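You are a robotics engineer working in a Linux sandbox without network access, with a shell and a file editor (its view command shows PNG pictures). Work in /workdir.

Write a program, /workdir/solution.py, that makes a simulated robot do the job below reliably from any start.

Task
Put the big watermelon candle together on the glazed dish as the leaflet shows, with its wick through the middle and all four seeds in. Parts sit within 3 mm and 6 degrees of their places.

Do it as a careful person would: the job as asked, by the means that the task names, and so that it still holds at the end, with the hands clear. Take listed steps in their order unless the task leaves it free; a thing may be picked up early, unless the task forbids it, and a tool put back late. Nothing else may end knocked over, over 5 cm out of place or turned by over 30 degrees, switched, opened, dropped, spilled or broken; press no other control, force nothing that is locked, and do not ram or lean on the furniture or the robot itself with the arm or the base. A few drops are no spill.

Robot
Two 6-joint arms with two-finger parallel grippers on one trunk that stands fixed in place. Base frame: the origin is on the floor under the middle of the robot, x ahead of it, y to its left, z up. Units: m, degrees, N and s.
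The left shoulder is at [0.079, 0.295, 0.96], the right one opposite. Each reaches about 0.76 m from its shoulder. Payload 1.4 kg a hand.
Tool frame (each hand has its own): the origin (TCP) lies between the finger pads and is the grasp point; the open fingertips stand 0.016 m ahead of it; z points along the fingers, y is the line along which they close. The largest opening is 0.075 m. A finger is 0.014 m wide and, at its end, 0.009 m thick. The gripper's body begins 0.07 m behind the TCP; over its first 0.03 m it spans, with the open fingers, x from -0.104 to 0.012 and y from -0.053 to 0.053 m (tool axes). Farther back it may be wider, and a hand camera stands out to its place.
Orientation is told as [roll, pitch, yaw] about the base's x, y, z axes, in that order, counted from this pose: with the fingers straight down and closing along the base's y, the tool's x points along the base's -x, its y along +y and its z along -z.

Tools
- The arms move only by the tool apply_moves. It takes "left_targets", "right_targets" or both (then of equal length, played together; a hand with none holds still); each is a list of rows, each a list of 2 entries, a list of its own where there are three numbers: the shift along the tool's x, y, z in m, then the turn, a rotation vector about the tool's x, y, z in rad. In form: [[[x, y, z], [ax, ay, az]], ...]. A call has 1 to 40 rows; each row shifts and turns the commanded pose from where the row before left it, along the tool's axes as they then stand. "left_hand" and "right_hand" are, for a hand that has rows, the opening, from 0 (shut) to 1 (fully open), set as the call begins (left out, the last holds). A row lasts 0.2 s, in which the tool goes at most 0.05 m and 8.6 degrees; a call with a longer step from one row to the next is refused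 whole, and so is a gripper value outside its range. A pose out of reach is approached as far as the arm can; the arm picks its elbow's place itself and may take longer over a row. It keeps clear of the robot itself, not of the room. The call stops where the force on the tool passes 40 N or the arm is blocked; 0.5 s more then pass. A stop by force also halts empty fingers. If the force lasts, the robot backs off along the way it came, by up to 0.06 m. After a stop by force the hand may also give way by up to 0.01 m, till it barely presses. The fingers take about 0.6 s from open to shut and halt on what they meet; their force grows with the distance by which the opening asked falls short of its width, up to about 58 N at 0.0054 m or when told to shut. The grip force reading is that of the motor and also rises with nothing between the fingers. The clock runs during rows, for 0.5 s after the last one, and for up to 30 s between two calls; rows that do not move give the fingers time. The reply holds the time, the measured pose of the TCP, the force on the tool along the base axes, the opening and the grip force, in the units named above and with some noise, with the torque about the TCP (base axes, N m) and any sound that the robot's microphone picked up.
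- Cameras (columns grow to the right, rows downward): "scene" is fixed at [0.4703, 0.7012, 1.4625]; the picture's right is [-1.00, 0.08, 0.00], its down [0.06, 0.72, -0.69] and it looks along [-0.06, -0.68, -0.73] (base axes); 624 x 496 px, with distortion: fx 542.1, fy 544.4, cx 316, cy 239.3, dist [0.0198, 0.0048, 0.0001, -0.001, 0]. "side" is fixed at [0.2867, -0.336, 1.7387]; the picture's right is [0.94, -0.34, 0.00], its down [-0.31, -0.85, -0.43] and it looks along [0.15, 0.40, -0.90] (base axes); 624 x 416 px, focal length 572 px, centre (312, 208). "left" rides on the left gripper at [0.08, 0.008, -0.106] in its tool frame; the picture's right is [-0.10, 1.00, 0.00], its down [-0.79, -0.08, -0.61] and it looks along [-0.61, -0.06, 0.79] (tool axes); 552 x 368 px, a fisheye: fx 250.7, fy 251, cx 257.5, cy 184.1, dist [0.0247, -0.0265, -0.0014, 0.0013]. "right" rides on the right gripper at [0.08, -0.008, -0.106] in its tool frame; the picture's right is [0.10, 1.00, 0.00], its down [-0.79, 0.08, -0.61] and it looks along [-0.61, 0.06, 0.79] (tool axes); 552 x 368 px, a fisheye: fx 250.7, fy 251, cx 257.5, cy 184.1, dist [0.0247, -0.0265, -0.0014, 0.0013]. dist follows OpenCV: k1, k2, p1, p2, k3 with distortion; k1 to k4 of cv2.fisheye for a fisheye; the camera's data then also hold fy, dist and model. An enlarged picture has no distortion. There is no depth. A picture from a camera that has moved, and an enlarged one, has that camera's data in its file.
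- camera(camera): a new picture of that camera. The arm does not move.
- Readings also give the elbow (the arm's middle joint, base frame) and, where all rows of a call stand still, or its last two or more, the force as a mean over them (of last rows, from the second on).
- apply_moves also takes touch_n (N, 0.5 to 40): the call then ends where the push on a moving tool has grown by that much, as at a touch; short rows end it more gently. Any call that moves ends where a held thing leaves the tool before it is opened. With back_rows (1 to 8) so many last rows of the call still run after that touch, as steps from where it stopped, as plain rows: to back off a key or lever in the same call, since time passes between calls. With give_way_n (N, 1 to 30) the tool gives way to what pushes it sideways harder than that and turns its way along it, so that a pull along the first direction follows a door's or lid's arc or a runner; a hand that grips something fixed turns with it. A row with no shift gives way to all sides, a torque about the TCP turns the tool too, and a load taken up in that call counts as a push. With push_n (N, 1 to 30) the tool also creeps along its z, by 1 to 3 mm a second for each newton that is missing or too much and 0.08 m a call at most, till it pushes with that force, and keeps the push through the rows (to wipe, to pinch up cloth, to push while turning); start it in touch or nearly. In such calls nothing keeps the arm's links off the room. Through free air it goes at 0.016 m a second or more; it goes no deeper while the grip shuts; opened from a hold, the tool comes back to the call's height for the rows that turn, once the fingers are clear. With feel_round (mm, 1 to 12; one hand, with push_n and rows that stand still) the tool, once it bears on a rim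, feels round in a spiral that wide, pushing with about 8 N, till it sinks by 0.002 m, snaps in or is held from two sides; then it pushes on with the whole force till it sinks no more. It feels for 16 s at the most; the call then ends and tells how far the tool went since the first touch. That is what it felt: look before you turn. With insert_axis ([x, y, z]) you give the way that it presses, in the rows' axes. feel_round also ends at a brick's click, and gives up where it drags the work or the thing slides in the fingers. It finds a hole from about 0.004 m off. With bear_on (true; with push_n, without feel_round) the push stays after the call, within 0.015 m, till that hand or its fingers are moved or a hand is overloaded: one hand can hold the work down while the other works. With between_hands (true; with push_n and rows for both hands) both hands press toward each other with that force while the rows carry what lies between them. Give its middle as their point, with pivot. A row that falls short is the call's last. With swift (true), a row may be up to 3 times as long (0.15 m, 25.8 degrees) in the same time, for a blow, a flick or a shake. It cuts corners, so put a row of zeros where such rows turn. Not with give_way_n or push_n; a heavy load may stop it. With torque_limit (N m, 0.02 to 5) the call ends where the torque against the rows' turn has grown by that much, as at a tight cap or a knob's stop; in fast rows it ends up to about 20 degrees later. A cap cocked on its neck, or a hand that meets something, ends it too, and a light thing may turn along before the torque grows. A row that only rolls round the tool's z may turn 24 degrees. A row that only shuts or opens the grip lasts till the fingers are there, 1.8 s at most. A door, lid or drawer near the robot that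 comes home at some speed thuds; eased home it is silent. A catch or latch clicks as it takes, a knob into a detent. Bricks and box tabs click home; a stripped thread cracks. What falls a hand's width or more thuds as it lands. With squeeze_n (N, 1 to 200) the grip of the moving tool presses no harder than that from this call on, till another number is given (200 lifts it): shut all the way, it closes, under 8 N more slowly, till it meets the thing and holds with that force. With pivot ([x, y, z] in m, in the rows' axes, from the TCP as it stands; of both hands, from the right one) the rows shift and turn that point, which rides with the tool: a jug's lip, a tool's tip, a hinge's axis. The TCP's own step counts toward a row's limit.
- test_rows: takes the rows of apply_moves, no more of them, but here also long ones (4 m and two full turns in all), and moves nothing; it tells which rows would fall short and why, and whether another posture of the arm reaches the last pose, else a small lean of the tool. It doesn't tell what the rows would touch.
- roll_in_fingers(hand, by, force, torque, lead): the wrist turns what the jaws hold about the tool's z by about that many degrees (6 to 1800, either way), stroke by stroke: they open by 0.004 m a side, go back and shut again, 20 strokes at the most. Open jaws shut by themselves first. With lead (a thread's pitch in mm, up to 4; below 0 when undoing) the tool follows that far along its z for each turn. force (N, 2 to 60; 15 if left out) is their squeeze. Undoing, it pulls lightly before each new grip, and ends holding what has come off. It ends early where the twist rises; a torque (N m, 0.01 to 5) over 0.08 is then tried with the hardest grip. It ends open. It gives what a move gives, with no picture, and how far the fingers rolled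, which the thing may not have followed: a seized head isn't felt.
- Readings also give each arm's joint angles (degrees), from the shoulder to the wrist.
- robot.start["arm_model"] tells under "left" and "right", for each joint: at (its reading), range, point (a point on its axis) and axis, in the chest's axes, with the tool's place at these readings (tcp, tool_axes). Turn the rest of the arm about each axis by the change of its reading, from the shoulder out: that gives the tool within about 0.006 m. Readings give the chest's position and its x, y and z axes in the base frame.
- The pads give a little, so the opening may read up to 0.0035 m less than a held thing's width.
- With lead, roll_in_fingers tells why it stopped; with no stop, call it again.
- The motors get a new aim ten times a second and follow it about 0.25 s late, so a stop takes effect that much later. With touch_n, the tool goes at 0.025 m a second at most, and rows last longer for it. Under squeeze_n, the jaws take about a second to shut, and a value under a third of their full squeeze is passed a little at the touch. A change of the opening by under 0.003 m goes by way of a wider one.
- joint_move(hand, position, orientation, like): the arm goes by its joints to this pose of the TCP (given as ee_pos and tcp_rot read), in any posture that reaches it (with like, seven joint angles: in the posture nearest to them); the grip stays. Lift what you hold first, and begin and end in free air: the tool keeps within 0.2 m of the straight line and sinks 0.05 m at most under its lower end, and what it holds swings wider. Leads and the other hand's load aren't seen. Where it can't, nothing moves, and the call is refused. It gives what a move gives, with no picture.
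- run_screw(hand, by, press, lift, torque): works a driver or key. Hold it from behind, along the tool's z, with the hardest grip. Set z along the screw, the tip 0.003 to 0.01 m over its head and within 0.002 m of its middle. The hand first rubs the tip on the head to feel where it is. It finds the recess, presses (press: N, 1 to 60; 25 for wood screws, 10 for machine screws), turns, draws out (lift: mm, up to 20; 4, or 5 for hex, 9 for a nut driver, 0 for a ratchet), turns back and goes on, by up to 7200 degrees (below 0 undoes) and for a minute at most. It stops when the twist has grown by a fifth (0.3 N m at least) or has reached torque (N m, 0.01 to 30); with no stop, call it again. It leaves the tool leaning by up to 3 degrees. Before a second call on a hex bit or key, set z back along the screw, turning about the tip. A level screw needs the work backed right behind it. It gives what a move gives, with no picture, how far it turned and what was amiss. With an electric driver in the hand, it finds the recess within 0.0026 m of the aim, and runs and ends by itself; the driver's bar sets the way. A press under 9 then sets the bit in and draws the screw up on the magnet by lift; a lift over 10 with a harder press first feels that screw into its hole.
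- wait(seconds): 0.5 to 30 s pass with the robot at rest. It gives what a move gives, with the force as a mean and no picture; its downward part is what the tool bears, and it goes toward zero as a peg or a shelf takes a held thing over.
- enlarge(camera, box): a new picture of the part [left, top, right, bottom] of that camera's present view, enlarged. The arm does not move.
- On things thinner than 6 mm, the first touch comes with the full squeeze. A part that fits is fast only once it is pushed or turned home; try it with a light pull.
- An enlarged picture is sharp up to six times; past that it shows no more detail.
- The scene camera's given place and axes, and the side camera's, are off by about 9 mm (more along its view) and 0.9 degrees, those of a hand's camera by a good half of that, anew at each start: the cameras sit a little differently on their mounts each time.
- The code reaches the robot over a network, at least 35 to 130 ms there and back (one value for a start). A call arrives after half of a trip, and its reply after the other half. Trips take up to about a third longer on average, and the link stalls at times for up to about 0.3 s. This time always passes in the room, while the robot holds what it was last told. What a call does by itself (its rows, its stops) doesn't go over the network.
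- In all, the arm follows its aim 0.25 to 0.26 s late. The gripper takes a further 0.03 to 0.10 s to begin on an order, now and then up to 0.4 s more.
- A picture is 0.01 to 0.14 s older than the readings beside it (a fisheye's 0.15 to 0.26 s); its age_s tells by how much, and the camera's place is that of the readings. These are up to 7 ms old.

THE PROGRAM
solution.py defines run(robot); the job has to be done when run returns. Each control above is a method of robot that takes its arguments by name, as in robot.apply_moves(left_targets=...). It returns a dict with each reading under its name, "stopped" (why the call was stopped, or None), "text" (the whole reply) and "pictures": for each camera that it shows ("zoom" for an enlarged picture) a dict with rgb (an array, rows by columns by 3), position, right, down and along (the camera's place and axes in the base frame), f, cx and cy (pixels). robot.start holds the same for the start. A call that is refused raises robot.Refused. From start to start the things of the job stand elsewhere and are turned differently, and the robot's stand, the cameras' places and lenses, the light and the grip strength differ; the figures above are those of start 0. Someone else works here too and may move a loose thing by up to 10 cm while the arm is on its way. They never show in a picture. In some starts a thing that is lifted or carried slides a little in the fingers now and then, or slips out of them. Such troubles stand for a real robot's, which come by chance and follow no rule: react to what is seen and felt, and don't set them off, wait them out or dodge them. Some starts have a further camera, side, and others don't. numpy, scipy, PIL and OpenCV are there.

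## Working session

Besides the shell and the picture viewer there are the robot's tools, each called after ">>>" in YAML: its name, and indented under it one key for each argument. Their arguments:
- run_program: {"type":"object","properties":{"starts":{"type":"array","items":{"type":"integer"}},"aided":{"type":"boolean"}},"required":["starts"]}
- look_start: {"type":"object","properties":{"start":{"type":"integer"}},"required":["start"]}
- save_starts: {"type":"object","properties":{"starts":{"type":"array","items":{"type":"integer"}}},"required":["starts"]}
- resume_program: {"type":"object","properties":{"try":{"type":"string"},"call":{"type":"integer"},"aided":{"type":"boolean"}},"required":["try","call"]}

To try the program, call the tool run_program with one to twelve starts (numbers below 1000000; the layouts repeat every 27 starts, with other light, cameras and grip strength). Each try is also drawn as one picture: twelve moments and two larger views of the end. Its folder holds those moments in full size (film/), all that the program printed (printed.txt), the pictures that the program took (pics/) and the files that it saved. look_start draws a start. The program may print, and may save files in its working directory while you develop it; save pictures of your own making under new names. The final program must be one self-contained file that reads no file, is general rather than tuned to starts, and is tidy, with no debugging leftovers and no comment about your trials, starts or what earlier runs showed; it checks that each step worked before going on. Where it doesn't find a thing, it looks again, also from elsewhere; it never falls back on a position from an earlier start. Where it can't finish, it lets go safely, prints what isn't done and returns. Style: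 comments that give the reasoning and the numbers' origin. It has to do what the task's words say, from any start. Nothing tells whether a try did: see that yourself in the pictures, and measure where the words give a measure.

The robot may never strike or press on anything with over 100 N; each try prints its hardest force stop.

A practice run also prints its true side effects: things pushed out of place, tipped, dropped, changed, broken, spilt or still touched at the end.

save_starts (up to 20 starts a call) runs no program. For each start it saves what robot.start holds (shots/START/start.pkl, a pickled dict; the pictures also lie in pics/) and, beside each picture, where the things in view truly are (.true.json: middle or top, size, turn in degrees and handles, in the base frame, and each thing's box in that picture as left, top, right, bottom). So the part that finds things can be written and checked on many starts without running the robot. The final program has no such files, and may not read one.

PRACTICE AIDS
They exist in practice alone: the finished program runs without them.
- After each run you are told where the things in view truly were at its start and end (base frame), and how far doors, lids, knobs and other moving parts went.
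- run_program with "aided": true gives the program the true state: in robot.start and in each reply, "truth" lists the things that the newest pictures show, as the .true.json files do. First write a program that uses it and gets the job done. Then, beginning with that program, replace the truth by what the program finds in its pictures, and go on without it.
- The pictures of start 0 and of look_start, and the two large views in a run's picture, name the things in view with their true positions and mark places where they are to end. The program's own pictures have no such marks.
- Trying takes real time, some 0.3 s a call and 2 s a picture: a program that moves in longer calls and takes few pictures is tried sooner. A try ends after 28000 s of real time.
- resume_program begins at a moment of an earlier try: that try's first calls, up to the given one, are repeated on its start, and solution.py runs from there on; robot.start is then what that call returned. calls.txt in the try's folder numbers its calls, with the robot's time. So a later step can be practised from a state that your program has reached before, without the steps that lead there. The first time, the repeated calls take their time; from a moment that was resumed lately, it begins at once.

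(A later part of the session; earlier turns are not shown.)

View /tmp/m1.png

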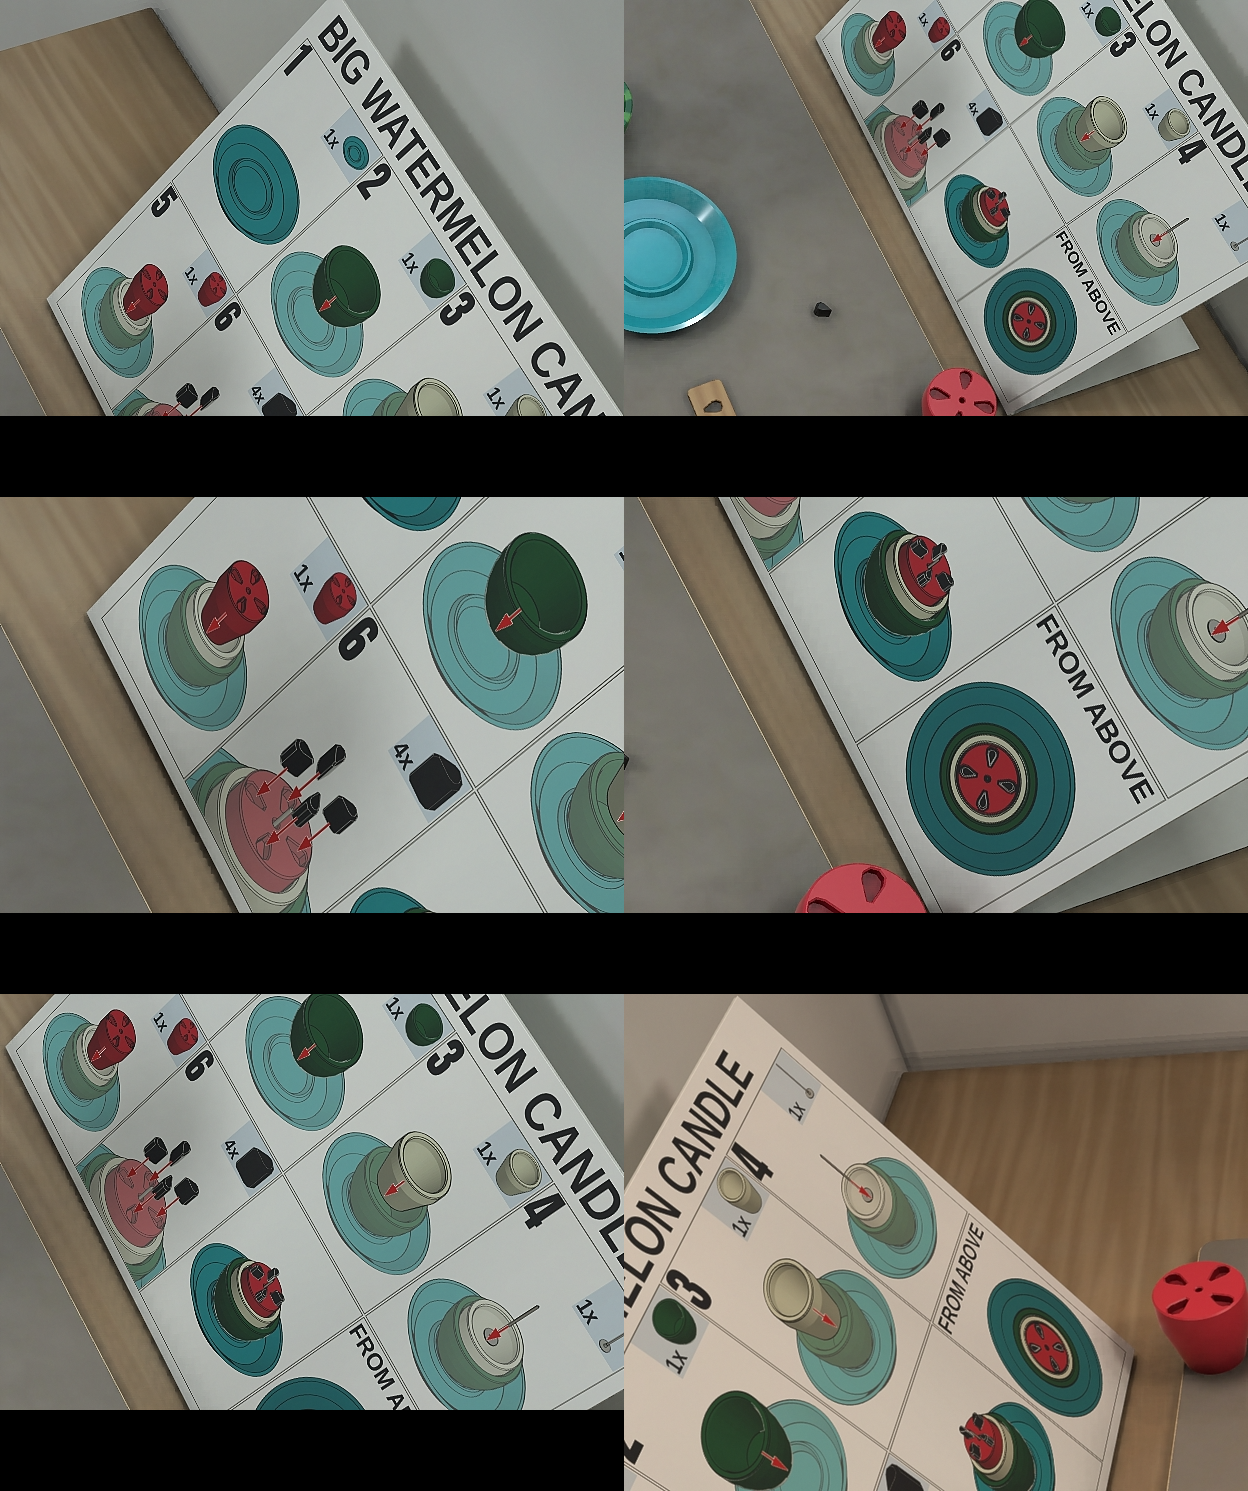

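View /tmp/m2.png

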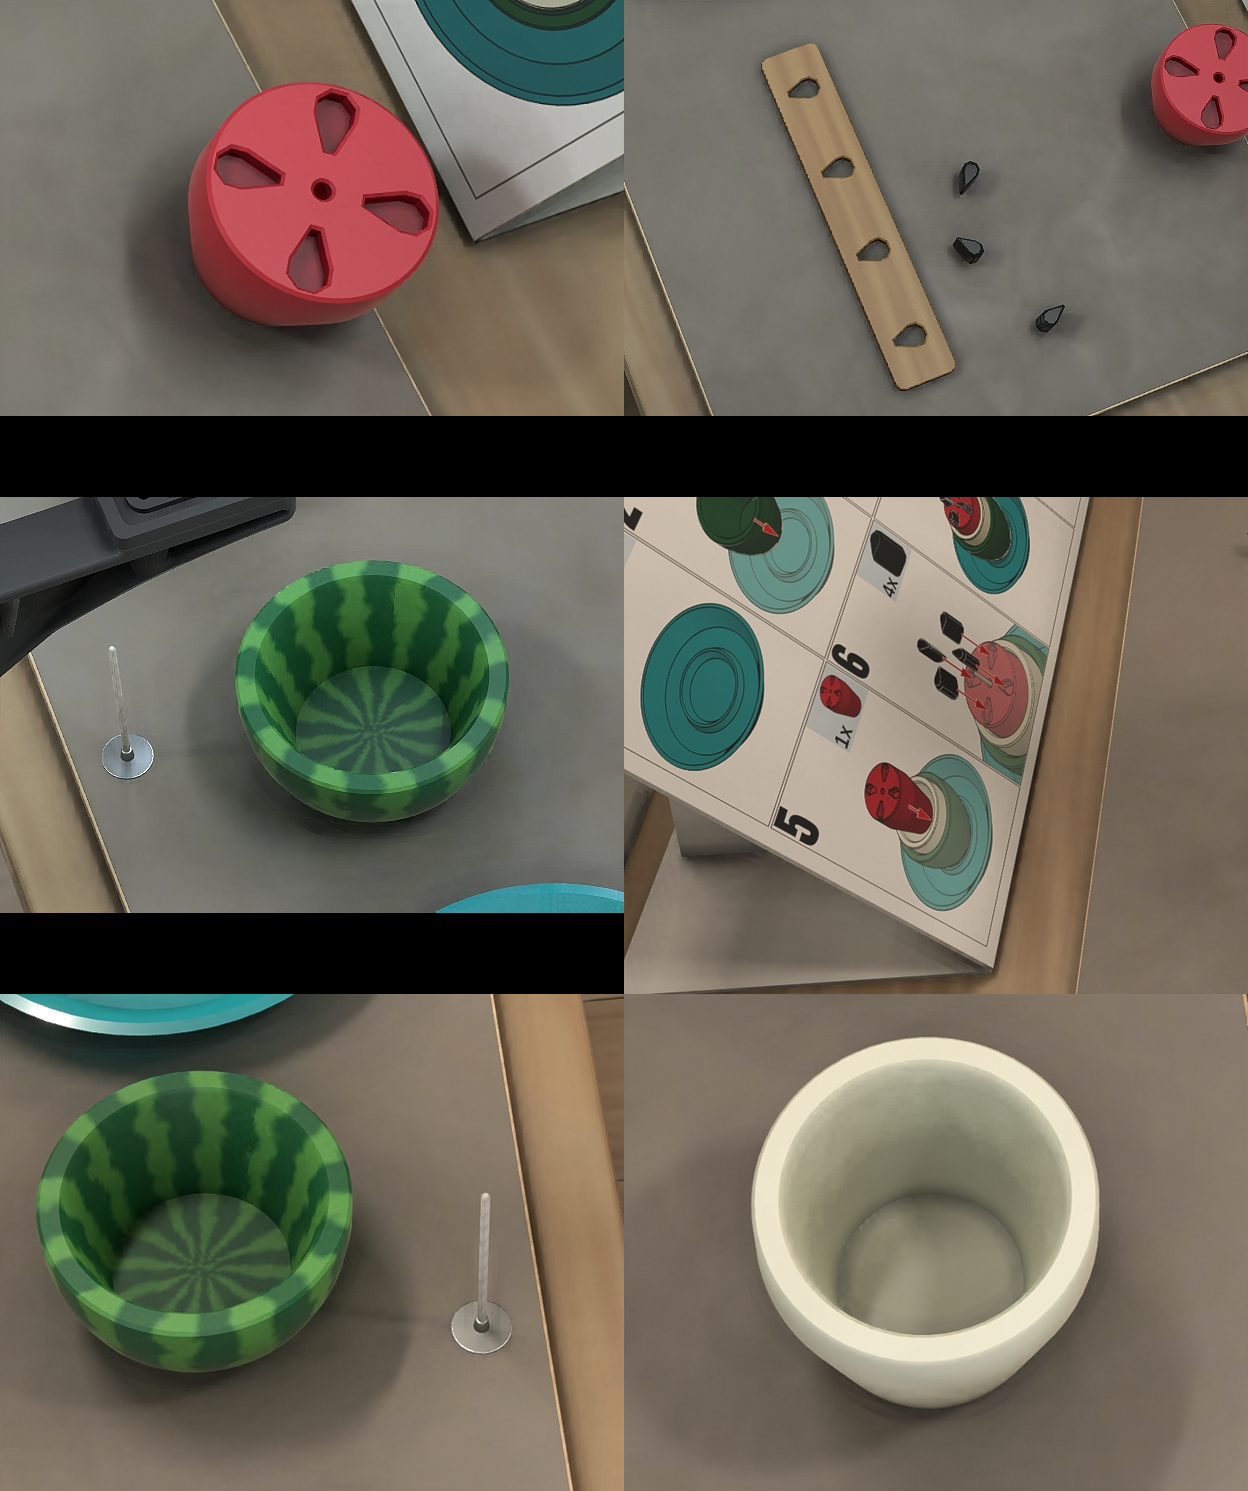

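```bash
cd /workdir && python3 -c "
import json,pickle,os
for s in range(27):
    d=pickle.load(open(f'shots/{s}/start.pkl','rb'))
    th={}
    allt=[]
    for c in ['scene','side','left','right']:
        f=f'shots/{s}/pics/000_{c}.true.json'
        if os.path.exists(f):
            for t in json.load(open(f))['things']:
                k=(t['name'],tuple(t['centre']))
                th.setdefault(k,[t,[]])[1].append(c[:2])
    print('START',s,list(d['pictures']),d['left_ee_pos'],d['right_ee_pos'],d['chest position'], 'scene',d['pictures']['scene']['position'])
    for k,(t,cs) in th.items():
        print('   ',t['name'],t['centre'],t['size'],t['yaw'],t['tilt'],t['foot_top_z'],cs if len(cs)<3 else '')
" > /tmp/all.txt; head -80 /tmp/all.txt; grep START /tmp/all.txt; python3 -c "
from PIL import Image
for k in range(3):
    m=Image.new('RGB',(624*3,496*3))
    for i in range(9):
        m.paste(Image.open(f'/workdir/shots/{k*9+i}/pics/000_scene.png'),((i%3)*624,(i//3)*496))
    m.save(f'/tmp/sc{k}.png')
"
```

```text
START 0 ['scene', 'right', 'left', 'side'] [0.3355, 0.2096, 0.9561] [0.2804, -0.4298, 0.9985] [-0.0001, -0.0001, 0.9599] scene [0.4703 0.7012 1.4625]
    wax rind shell [0.479, 0.235, 0.761] [0.09, 0.09, 0.044] 13.0 0 [0.739, 0.783] 
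    wax pith shell [0.459, 0.373, 0.763] [0.073, 0.073, 0.048] 87.0 0 [0.739, 0.787] 
    short wick [0.399, 0.259, 0.773] [0.018, 0.018, 0.068] -52.0 0 [0.739, 0.807] 
    wax melon heart [0.67, -0.149, 0.766] [0.057, 0.057, 0.054] 8.0 0 [0.739, 0.792] 
    wax seed [0.611, -0.022, 0.747] [0.015, 0.008, 0.016] 136.0 0 [0.739, 0.755] 
    wax seed [0.544, -0.143, 0.747] [0.015, 0.008, 0.016] 47.0 0 [0.739, 0.755] 
    wax seed [0.529, -0.176, 0.747] [0.015, 0.008, 0.016] -54.0 0 [0.739, 0.755] 
    wax seed [0.553, -0.221, 0.747] [0.015, 0.008, 0.016] -162.0 0 [0.739, 0.755] 
    glazed candle dish [0.485, 0.08, 0.749] [0.156, 0.156, 0.021] -90.0 0 [0.739, 0.76] 
    melon board [0.535, 0.08, 0.737] [0.7, 0.31, 0.014] -90.0 0 [0.73, 0.744] 
START 1 ['scene', 'right', 'left', 'side'] [0.2933, 0.1653, 0.9981] [0.3061, -0.1318, 0.9562] [-0.0001, -0.0, 0.96] scene [0.7938 0.6291 1.3934]
    wax rind shell [0.512, 0.333, 0.761] [0.09, 0.09, 0.044] 52.0 0 [0.739, 0.783] 
    wax pith shell [0.389, 0.228, 0.763] [0.073, 0.073, 0.048] 1.0 0 [0.739, 0.787] 
    short wick [0.447, -0.022, 0.773] [0.018, 0.018, 0.068] 68.0 0 [0.739, 0.807] 
    wax melon heart [0.533, 0.001, 0.766] [0.057, 0.057, 0.054] 59.0 0 [0.739, 0.792] 
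    wax seed [0.47, -0.087, 0.747] [0.015, 0.008, 0.016] -99.0 0 [0.739, 0.755] 
    wax seed [0.512, -0.116, 0.747] [0.015, 0.008, 0.016] 144.0 0 [0.739, 0.755] 
    wax seed [0.346, -0.166, 0.747] [0.015, 0.008, 0.016] 10.0 0 [0.739, 0.755] 
    wax seed [0.307, -0.213, 0.747] [0.015, 0.008, 0.016] -77.0 0 [0.739, 0.755] 
    glazed candle dish [0.385, 0.08, 0.749] [0.156, 0.156, 0.021] -90.0 0 [0.739, 0.76] 
    melon board [0.435, 0.08, 0.737] [0.7, 0.31, 0.014] -90.0 0 [0.73, 0.744] 
START 2 ['scene', 'right', 'left', 'side'] [0.3212, 0.1034, 0.9561] [0.2573, -0.4687, 0.954] [0.0001, 0.0002, 0.96] scene [0.1137 0.5271 1.9104]
    wax rind shell [0.603, 0.164, 0.761] [0.09, 0.09, 0.044] 162.0 0 [0.739, 0.783] 
    wax pith shell [0.443, 0.241, 0.763] [0.073, 0.073, 0.048] -171.0 0 [0.739, 0.787] 
    short wick [0.512, 0.04, 0.773] [0.018, 0.018, 0.068] -111.0 0 [0.739, 0.807] 
    wax melon heart [0.631, -0.139, 0.766] [0.057, 0.057, 0.054] 7.0 0 [0.739, 0.792] 
    wax seed [0.512, 0.107, 0.747] [0.015, 0.008, 0.016] -100.0 0 [0.739, 0.755] 
    wax seed [0.545, -0.268, 0.747] [0.015, 0.008, 0.016] -75.0 0 [0.739, 0.755] 
    wax seed [0.552, -0.3, 0.747] [0.015, 0.008, 0.016] -41.0 0 [0.739, 0.755] 
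    wax seed [0.646, -0.332, 0.747] [0.015, 0.008, 0.016] -105.0 0 [0.739, 0.755] 
    glazed candle dish [0.485, -0.07, 0.749] [0.156, 0.156, 0.021] -90.0 0 [0.739, 0.76] 
    melon board [0.535, -0.07, 0.737] [0.7, 0.31, 0.014] -90.0 0 [0.73, 0.744] 
START 3 ['scene', 'right', 'left', 'side'] [0.3476, 0.1887, 0.9551] [0.2704, -0.0508, 0.9558] [-0.0001, 0.0001, 0.9601] scene [0.1603 0.8466 1.0863]
    wax rind shell [0.537, 0.178, 0.761] [0.09, 0.09, 0.044] -68.0 0 [0.739, 0.783] 
    wax pith shell [0.325, 0.366, 0.763] [0.073, 0.073, 0.048] 58.0 0 [0.739, 0.787] 
    short wick [0.538, 0.264, 0.773] [0.018, 0.018, 0.068] 89.0 0 [0.739, 0.807] 
    wax melon heart [0.526, -0.097, 0.766] [0.057, 0.057, 0.054] 51.0 0 [0.739, 0.792] 
    wax seed [0.551, 0.019, 0.747] [0.015, 0.008, 0.016] -163.0 0 [0.739, 0.755] 
    wax seed [0.285, -0.022, 0.747] [0.015, 0.008, 0.016] 118.0 0 [0.739, 0.755] 
    wax seed [0.359, -0.202, 0.747] [0.015, 0.008, 0.016] 20.0 0 [0.739, 0.755] 
    wax seed [0.376, -0.262, 0.747] [0.015, 0.008, 0.016] 167.0 0 [0.739, 0.755] 
    glazed candle dish [0.385, 0.08, 0.749] [0.156, 0.156, 0.021] -90.0 0 [0.739, 0.76] 
    melon board [0.435, 0.08, 0.737] [0.7, 0.31, 0.014] -90.0 0 [0.73, 0.744] 
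    melon leaflet [0.72, 0.08, 0.863] [0.42, 0.193, 0.265] -90.0 0 [0.73, 0.995] 
START 4 ['scene', 'right', 'left', 'side'] [0.287, 0.2754, 0.9548] [0.2715, -0.0435, 0.9562] [-0.0001, 0.0001, 0.96] scene [ 0.6919 -0.4154  1.5306]
    wax rind shell [0.539, 0.325, 0.761] [0.09, 0.09, 0.044] -54.0 0 [0.739, 0.783] 
    wax pith shell [0.368, 0.327, 0.763] [0.073, 0.073, 0.048] 36.0 0 [0.739, 0.787] 
    short wick [0.323, 0.229, 0.773] [0.018, 0.018, 0.068] 36.0 0 [0.739, 0.807] 
    wax melon heart [0.543, 0.181, 0.766] [0.057, 0.057, 0.054] 119.0 0 [0.739, 0.792] 
    wax seed [0.564, 0.116, 0.747] [0.015, 0.008, 0.016] -78.0 0 [0.739, 0.755] 
    wax seed [0.5, -0.028, 0.747] [0.015, 0.008, 0.016] -173.0 0 [0.739, 0.755] 
    wax seed [0.332, -0.149, 0.747] [0.015, 0.008, 0.016] -127.0 0 [0.739, 0.755] 
    wax seed [0.419, -0.217, 0.747] [0.015, 0.008, 0.016] 6.0 0 [0.739, 0.755] 
    glazed candle dish [0.385, 0.08, 0.749] [0.156, 0.156, 0.021] -90.0 0 [0.739, 0.76] 
    melon board [0.435, 0.08, 0.737] [0.7, 0.31, 0.014] -90.0 0 [0.73, 0.744] 
START 5 ['scene', 'right', 'left', 'side'] [0.2535, 0.4764, 0.981] [0.3017, -0.1423, 0.9892] [0.0001, -0.0001, 0.9599] scene [0.8031 0.6958 1.4348]
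    wax rind shell [0.51, 0.216, 0.761] [0.09, 0.09, 0.044] 3.0 0 [0.739, 0.783] 
    wax pith shell [0.387, 0.236, 0.763] [0.073, 0.073, 0.048] 0.0 0 [0.739, 0.787] 
    short wick [0.582, 0.214, 0.773] [0.018, 0.018, 0.068] -8.0 0 [0.739, 0.807] 
    wax melon heart [0.566, 0.111, 0.766] [0.057, 0.057, 0.054] -135.0 0 [0.739, 0.792] 
    wax seed [0.571, 0.023, 0.747] [0.015, 0.008, 0.016] -77.0 0 [0.739, 0.755] 
    wax seed [0.361, -0.15, 0.747] [0.015, 0.008, 0.016] -23.0 0 [0.739, 0.755] 
    wax seed [0.455, -0.281, 0.747] [0.015, 0.008, 0.016] -70.0 0 [0.739, 0.755] 
    wax seed [0.426, -0.348, 0.747] [0.015, 0.008, 0.016] 97.0 0 [0.739, 0.755] 
    glazed candle dish [0.435, -0.02, 0.749] [0.156, 0.156, 0.021] -90.0 0 [0.739, 0.76] 
    melon board [0.485, -0.02, 0.737] [0.7, 0.31, 0.014] -90.0 0 [0.73, 0.744] 
START 6 ['scene', 'right', 'left', 'side'] [0.2638, 0.0765, 0.9805] [0.2945, -0.1543, 0.9795] [-0.0, 0.0002, 0.9602] scene [0.7104 0.4154 1.5402]
    wax rind shell [0.546, 0.11, 0.761] [0.09, 0.09, 0.044] 94.0 0 [0.739, 0.783] 
    wax pith shell [0.321, 0.257, 0.763] [0.073, 0.073, 0.048] -14.0 0 [0.739, 0.787] 
    short wick [0.498, 0.256, 0.773] [0.018, 0.018, 0.068] -112.0 0 [0.739, 0.807] 
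    wax melon heart [0.286, -0.227, 0.766] [0.057, 0.057, 0.054] -70.0 0 [0.739, 0.792] 
    wax seed [0.44, -0.182, 0.747] [0.015, 0.008, 0.016] 172.0 0 [0.739, 0.755] 
    wax seed [0.551, -0.216, 0.747] [0.015, 0.008, 0.016] -92.0 0 [0.739, 0.755] 
    wax seed [0.484, -0.313, 0.747] [0.015, 0.008, 0.016] 172.0 0 [0.739, 0.755] 
    wax seed [0.48, -0.427, 0.738] [0.015, 0.008, 0.016] 7.0 0 [0.73, 0.746] 
    glazed candle dish [0.385, -0.02, 0.749] [0.156, 0.156, 0.021] -90.0 0 [0.739, 0.76] 
    melon board [0.435, -0.02, 0.737] [0.7, 0.31, 0.014] -90.0 0 [0.73, 0.744] 
START 7 ['scene', 'right', 'left', 'side'] [0.3363, 0.2107, 0.9562] [0.2757, -0.4413, 0.9534] [0.0002, -0.0, 0.96] scene [0.5128 0.7559 1.0674]
    wax rind shell [0.568, 0.218, 0.761] [0.09, 0.09, 0.044] 83.0 0 [0.739, 0.783] 
START 0 ['scene', 'right', 'left', 'side'] [0.3355, 0.2096, 0.9561] [0.2804, -0.4298, 0.9985] [-0.0001, -0.0001, 0.9599] scene [0.4703 0.7012 1.4625]
START 1 ['scene', 'right', 'left', 'side'] [0.2933, 0.1653, 0.9981] [0.3061, -0.1318, 0.9562] [-0.0001, -0.0, 0.96] scene [0.7938 0.6291 1.3934]
START 2 ['scene', 'right', 'left', 'side'] [0.3212, 0.1034, 0.9561] [0.2573, -0.4687, 0.954] [0.0001, 0.0002, 0.96] scene [0.1137 0.5271 1.9104]
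START 3 ['scene', 'right', 'left', 'side'] [0.3476, 0.1887, 0.9551] [0.2704, -0.0508, 0.9558] [-0.0001, 0.0001, 0.9601] scene [0.1603 0.8466 1.0863]
START 4 ['scene', 'right', 'left', 'side'] [0.287, 0.2754, 0.9548] [0.2715, -0.0435, 0.9562] [-0.0001, 0.0001, 0.96] scene [ 0.6919 -0.4154  1.5306]
START 5 ['scene', 'right', 'left', 'side'] [0.2535, 0.4764, 0.981] [0.3017, -0.1423, 0.9892] [0.0001, -0.0001, 0.9599] scene [0.8031 0.6958 1.4348]
START 6 ['scene', 'right', 'left', 'side'] [0.2638, 0.0765, 0.9805] [0.2945, -0.1543, 0.9795] [-0.0, 0.0002, 0.9602] scene [0.7104 0.4154 1.5402]
START 7 ['scene', 'right', 'left', 'side'] [0.3363, 0.2107, 0.9562] [0.2757, -0.4413, 0.9534] [0.0002, -0.0, 0.96] scene [0.5128 0.7559 1.0674]
START 8 ['scene', 'right', 'left', 'side'] [0.3339, 0.3241, 0.9555] [0.2685, -0.0361, 0.9568] [0.0, 0.0, 0.9601] scene [0.2019 0.8486 1.0915]
START 9 ['scene', 'right', 'left', 'side'] [0.3061, 0.1311, 0.996] [0.3069, -0.1308, 0.9914] [0.0, -0.0, 0.9598] scene [-0.0308  0.8792  1.4738]
START 10 ['scene', 'right', 'left', 'side'] [0.3105, 0.5397, 0.9572] [0.3028, -0.1413, 1.0158] [0.0001, -0.0001, 0.9597] scene [-0.1853  1.1546  2.0582]
START 11 ['scene', 'right', 'left', 'side'] [0.2509, 0.4807, 0.9534] [0.2701, -0.4455, 0.9536] [-0.0001, 0.0, 0.9598] scene [0.6271 0.9944 1.686 ]
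START 12 ['scene', 'right', 'left', 'side'] [0.3382, 0.2086, 0.979] [0.3473, -0.4917, 0.9568] [0.0, 0.0, 0.9598] scene [-0.0252  0.7019  1.0733]
START 13 ['scene', 'right', 'left', 'side'] [0.2947, 0.1553, 1.0237] [0.3176, -0.1061, 0.9562] [0.0001, -0.0001, 0.9604] scene [0.0789 0.6898 1.3189]
START 14 ['scene', 'right', 'left', 'side'] [0.316, 0.2411, 0.9549] [0.2981, -0.4001, 0.9532] [0.0001, -0.0, 0.96] scene [0.7864 0.4484 1.4909]
START 15 ['scene', 'right', 'left', 'side'] [0.3624, 0.2708, 0.9557] [0.2829, -0.4298, 1.0056] [-0.0, -0.0001, 0.96] scene [0.6507 0.5938 1.3366]
START 16 ['scene', 'right', 'left', 'side'] [0.3035, 0.1384, 0.9565] [0.3235, -0.0772, 0.9576] [-0.0001, 0.0001, 0.9602] scene [0.7809 0.5558 1.3907]
START 17 ['scene', 'right', 'left', 'side'] [0.3443, 0.1955, 0.9557] [0.3136, -0.1176, 0.9563] [0.0001, -0.0, 0.9601] scene [ 0.7447 -0.4051  1.5259]
START 18 ['scene', 'right', 'left', 'side'] [0.288, 0.1731, 1.0064] [0.322, -0.0888, 0.9566] [-0.0004, -0.0001, 0.96] scene [0.8139 0.4305 1.5037]
START 19 ['scene', 'right', 'left', 'side'] [0.3508, 0.1901, 0.9558] [0.2805, -0.4246, 0.9546] [0.0002, -0.0001, 0.9601] scene [0.0985 0.7811 1.1007]
START 20 ['scene', 'right', 'left', 'side'] [0.2962, 0.1518, 1.025] [0.263, -0.071, 1.0112] [0.0, 0.0001, 0.9602] scene [0.5812 0.6164 1.4325]
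START 21 ['scene', 'right', 'left', 'side'] [0.3056, 0.1393, 0.956] [0.3201, -0.0979, 0.9565] [-0.0, -0.0001, 0.96] scene [0.7887 0.8893 2.2099]
START 22 ['scene', 'right', 'left', 'side'] [0.3021, 0.1398, 0.956] [0.28, -0.4361, 0.9538] [0.0, -0.0001, 0.96] scene [0.7126 0.5939 1.4204]
START 23 ['scene', 'right', 'left', 'side'] [0.3287, 0.2251, 0.9559] [0.3218, -0.092, 0.9568] [0.0, -0.0001, 0.9601] scene [0.7823 0.4955 1.4968]
START 24 ['scene', 'right', 'left', 'side'] [0.2802, 0.1866, 1.0083] [0.2597, -0.0798, 1.0129] [0.0001, -0.0001, 0.96] scene [0.1646 0.7066 1.374 ]
START 25 ['scene', 'right', 'left', 'side'] [0.25, 0.1037, 1.0241] [0.2516, -0.4729, 0.9762] [0.0001, 0.0001, 0.9601] scene [0.1922 0.9583 1.5995]
START 26 ['scene', 'right', 'left', 'side'] [0.2799, 0.1816, 1.0185] [0.2866, -0.4225, 0.9544] [0.0, 0.0, 0.96] scene [0.6529 0.7512 1.8996]
```

View /tmp/sc0.png

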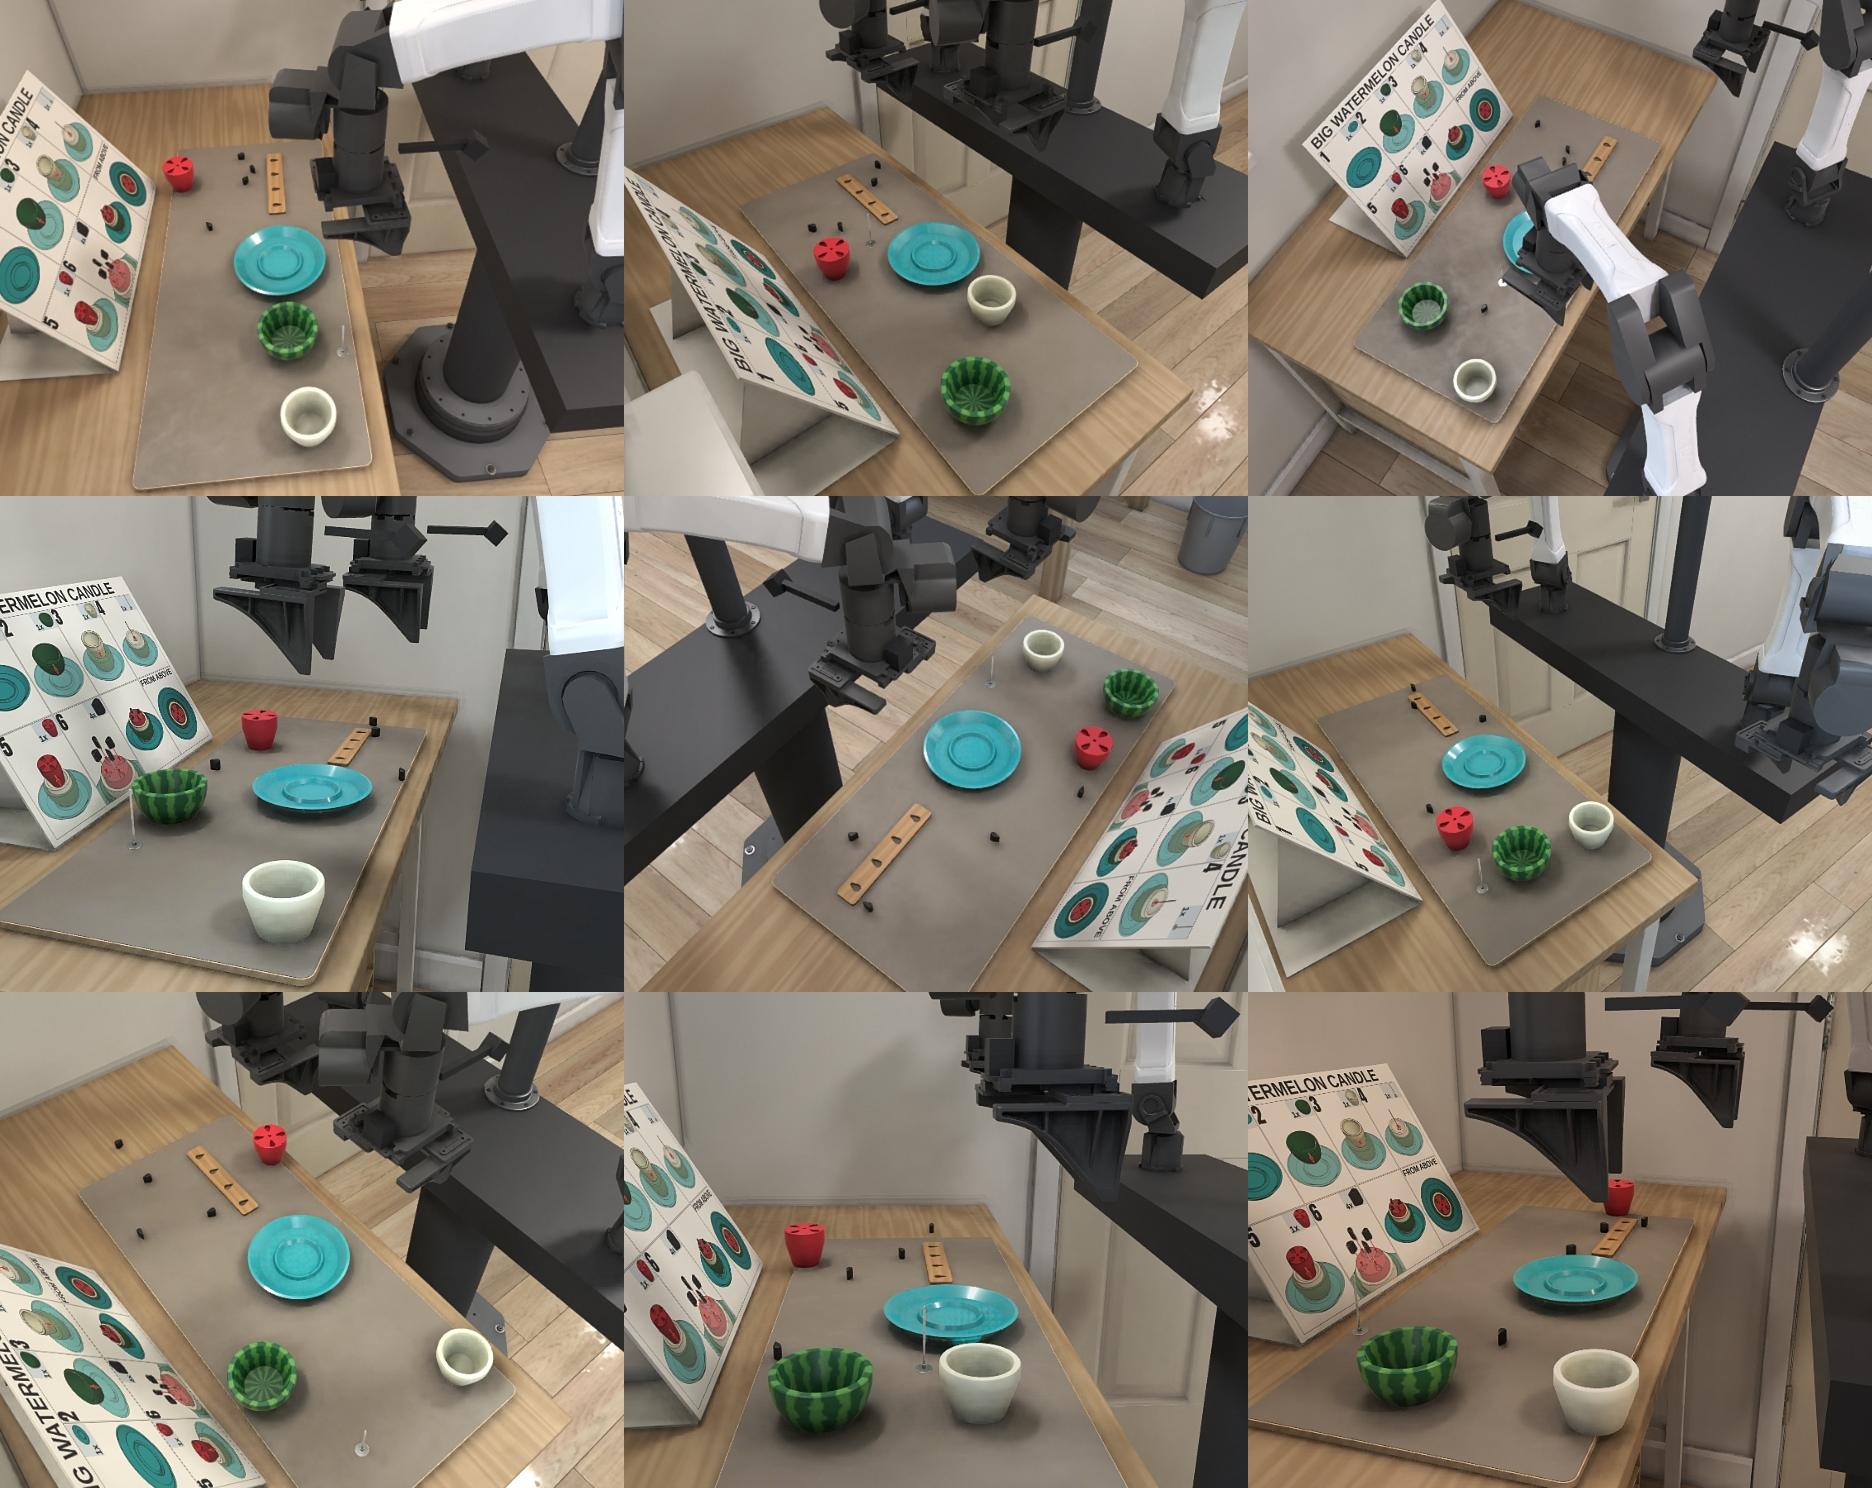

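```bash
cd /workdir && mkdir -p dev && cat > dev/truth.py <<'EOF'
import json,pickle,os
def truth(s):
    th={}
    for c in ['scene','side','left','right']:
        f=f'/workdir/shots/{s}/pics/000_{c}.true.json'
        if os.path.exists(f):
            for t in json.load(open(f))['things']:
                th.setdefault((t['name'],tuple(t['centre'])),t)
    return list(th.values())
def start(s): return pickle.load(open(f'/workdir/shots/{s}/start.pkl','rb'))
EOF
python3 -c "import matplotlib; print(matplotlib.__version__)"; python3 -c "import mujoco" ; python3 -c "import torch"; pip list 2>/dev/null; cd dev; python3 -c "
from truth import *
import numpy as np, cv2
S=330
M=np.full((4*S,7*S*3//4+400,3),255,np.uint8)
M=np.full((7*215,4*400,3),255,np.uint8)
for s in range(27):
    im=np.full((215,400,3),255,np.uint8)
    P=lambda x,y:(int(200-y*380),int(210-(x-0.22)*380))
    T=truth(s)
    names=[t['name'] for t in T]
    print(s,len(T),sum(n=='wax seed' for n in names),set(t['tilt'] for t in T),sorted(set(t['foot_top_z'][0] for t in T if 'board' not in t['name'] and 'leaf' not in t['name'])),[ (t['centre'][:2],t['yaw']) for t in T if 'dish' in t['name'] or 'leaf' in t['name']], start(s)['pictures']['side']['position'] if 'side' in start(s)['pictures'] else None)
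    for t in T:
        x,y,z=t['centre'];n=t['name']
        if 'board' in n:
            cv2.rectangle(im,P(x-.155,y-.35),P(x+.155,y+.35),(150,150,150))
            cv2.rectangle(im,P(x+.285-.096,y-.21),P(x+.285+.096,y+.21),(0,150,150))
        elif 'leaf' in n: pass
        else:
            col={'rind':(0,160,0),'pith':(120,200,200),'wick':(255,0,255),'hear':(0,0,255),'seed':(0,0,0),'dish':(200,200,0)}
            c=[v for k,v in col.items() if k in n][0]
            cv2.circle(im,P(x,y),int(t['size'][0]/2*380+.5),c,-1)
    cv2.putText(im,str(s),(5,20),0,0.6,(0,0,0))
    cv2.line(im,P(0.2,0),P(0.25,0),(0,0,0))
    cv2.rectangle(im,(0,0),(399,214),(0,0,0))
    M[(s//4)*215:(s//4+1)*215,(s%4)*400:(s%4+1)*400]=im
cv2.imwrite('/tmp/lay.png',M)
"
```

```text
0 10 4 {0} [0.739] [([0.485, 0.08], -90.0)] [ 0.2867 -0.336   1.7387]
1 10 4 {0} [0.739] [([0.385, 0.08], -90.0)] [-0.116   0.9564  1.5908]
2 10 4 {0} [0.739] [([0.485, -0.07], -90.0)] [ 0.1617 -0.4966  1.6273]
3 11 4 {0} [0.739] [([0.385, 0.08], -90.0), ([0.72, 0.08], -90.0)] [0.8339 1.2858 1.7999]
4 10 4 {0} [0.739] [([0.385, 0.08], -90.0)] [0.0194 0.8188 1.2214]
5 10 4 {0} [0.739] [([0.435, -0.02], -90.0)] [ 0.0965 -0.1758  2.102 ]
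6 10 4 {0} [0.73, 0.739] [([0.385, -0.02], -90.0)] [ 0.1974 -0.1066  1.748 ]
7 10 4 {0} [0.73, 0.739] [([0.435, 0.03], -90.0)] [ 0.1599 -0.1099  1.734 ]
8 10 4 {0} [0.739] [([0.435, 0.08], -90.0)] [0.7247 0.4687 1.5967]
9 10 4 {0, 54} [0.729, 0.73, 0.739] [([0.435, 0.03], -90.0)] [0.6578 0.6592 1.3061]
10 10 4 {0} [0.73, 0.739] [([0.485, -0.02], -90.0)] [0.8736 0.5995 1.5582]
11 8 4 {0} [0.73, 0.739] [] [0.1191 0.038  1.7958]
12 10 4 {0} [0.739] [([0.485, 0.03], -90.0)] [0.748  0.5247 1.5373]
13 11 4 {0} [0.739] [([0.335, 0.03], -90.0), ([0.683, 0.013], -90.0)] [-0.1432  1.3067  1.6829]
14 11 4 {0, 75} [0.714, 0.739] [([0.385, 0.08], -90.0), ([0.71, 0.122], -89.0)] [ 0.1684 -0.1441  1.7418]
15 11 4 {0} [0.739] [([0.385, 0.03], -90.0), ([0.72, 0.03], -90.0)] [ 0.2202 -0.2605  1.7195]
16 11 4 {0} [0.739] [([0.385, 0.08], -90.0), ([0.724, 0.105], -90.0)] [-0.4601  1.5893  2.0624]
17 10 4 {0} [0.739] [([0.435, 0.03], -90.0)] [0.1587 0.9856 1.5324]
18 11 4 {0} [0.739] [([0.385, 0.03], -90.0), ([0.72, 0.041], -89.0)] [0.0347 0.7647 1.1567]
19 11 4 {0} [0.739] [([0.385, 0.08], -90.0), ([0.72, 0.08], -90.0)] [0.7878 0.3449 1.6091]
20 10 4 {0} [0.739] [([0.435, 0.03], -90.0)] [ 0.0959 -0.2828  2.0159]
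21 11 4 {0} [0.73, 0.739] [([0.385, 0.08], -90.0), ([0.72, 0.106], -88.0)] [-0.0177  0.7251  1.199 ]
22 10 4 {0, 90} [0.727, 0.73, 0.739] [([0.485, 0.03], -90.0)] [0.0513 0.6761 1.1523]
23 11 4 {0} [0.73, 0.739] [([0.385, 0.08], -90.0), ([0.724, 0.063], -88.0)] [0.1532 0.829  1.078 ]
24 11 4 {0} [0.739] [([0.335, 0.13], -90.0), ([0.666, 0.144], -91.0)] [0.5136 1.3323 1.7965]
25 10 4 {0} [0.739] [([0.485, 0.03], -90.0)] [0.8252 0.5795 1.408 ]
26 10 4 {0} [0.73, 0.739] [([0.435, 0.13], -90.0)] [0.2361 0.1389 1.7867]Traceback (most recent call last):
  File "<string>", line 1, in <module>
    import matplotlib; print(matplotlib.__version__)
    ^^^^^^^^^^^^^^^^^
ModuleNotFoundError: No module named 'matplotlib'
Traceback (most recent call last):
  File "<string>", line 1, in <module>
    import torch
ModuleNotFoundError: No module named 'torch'
```

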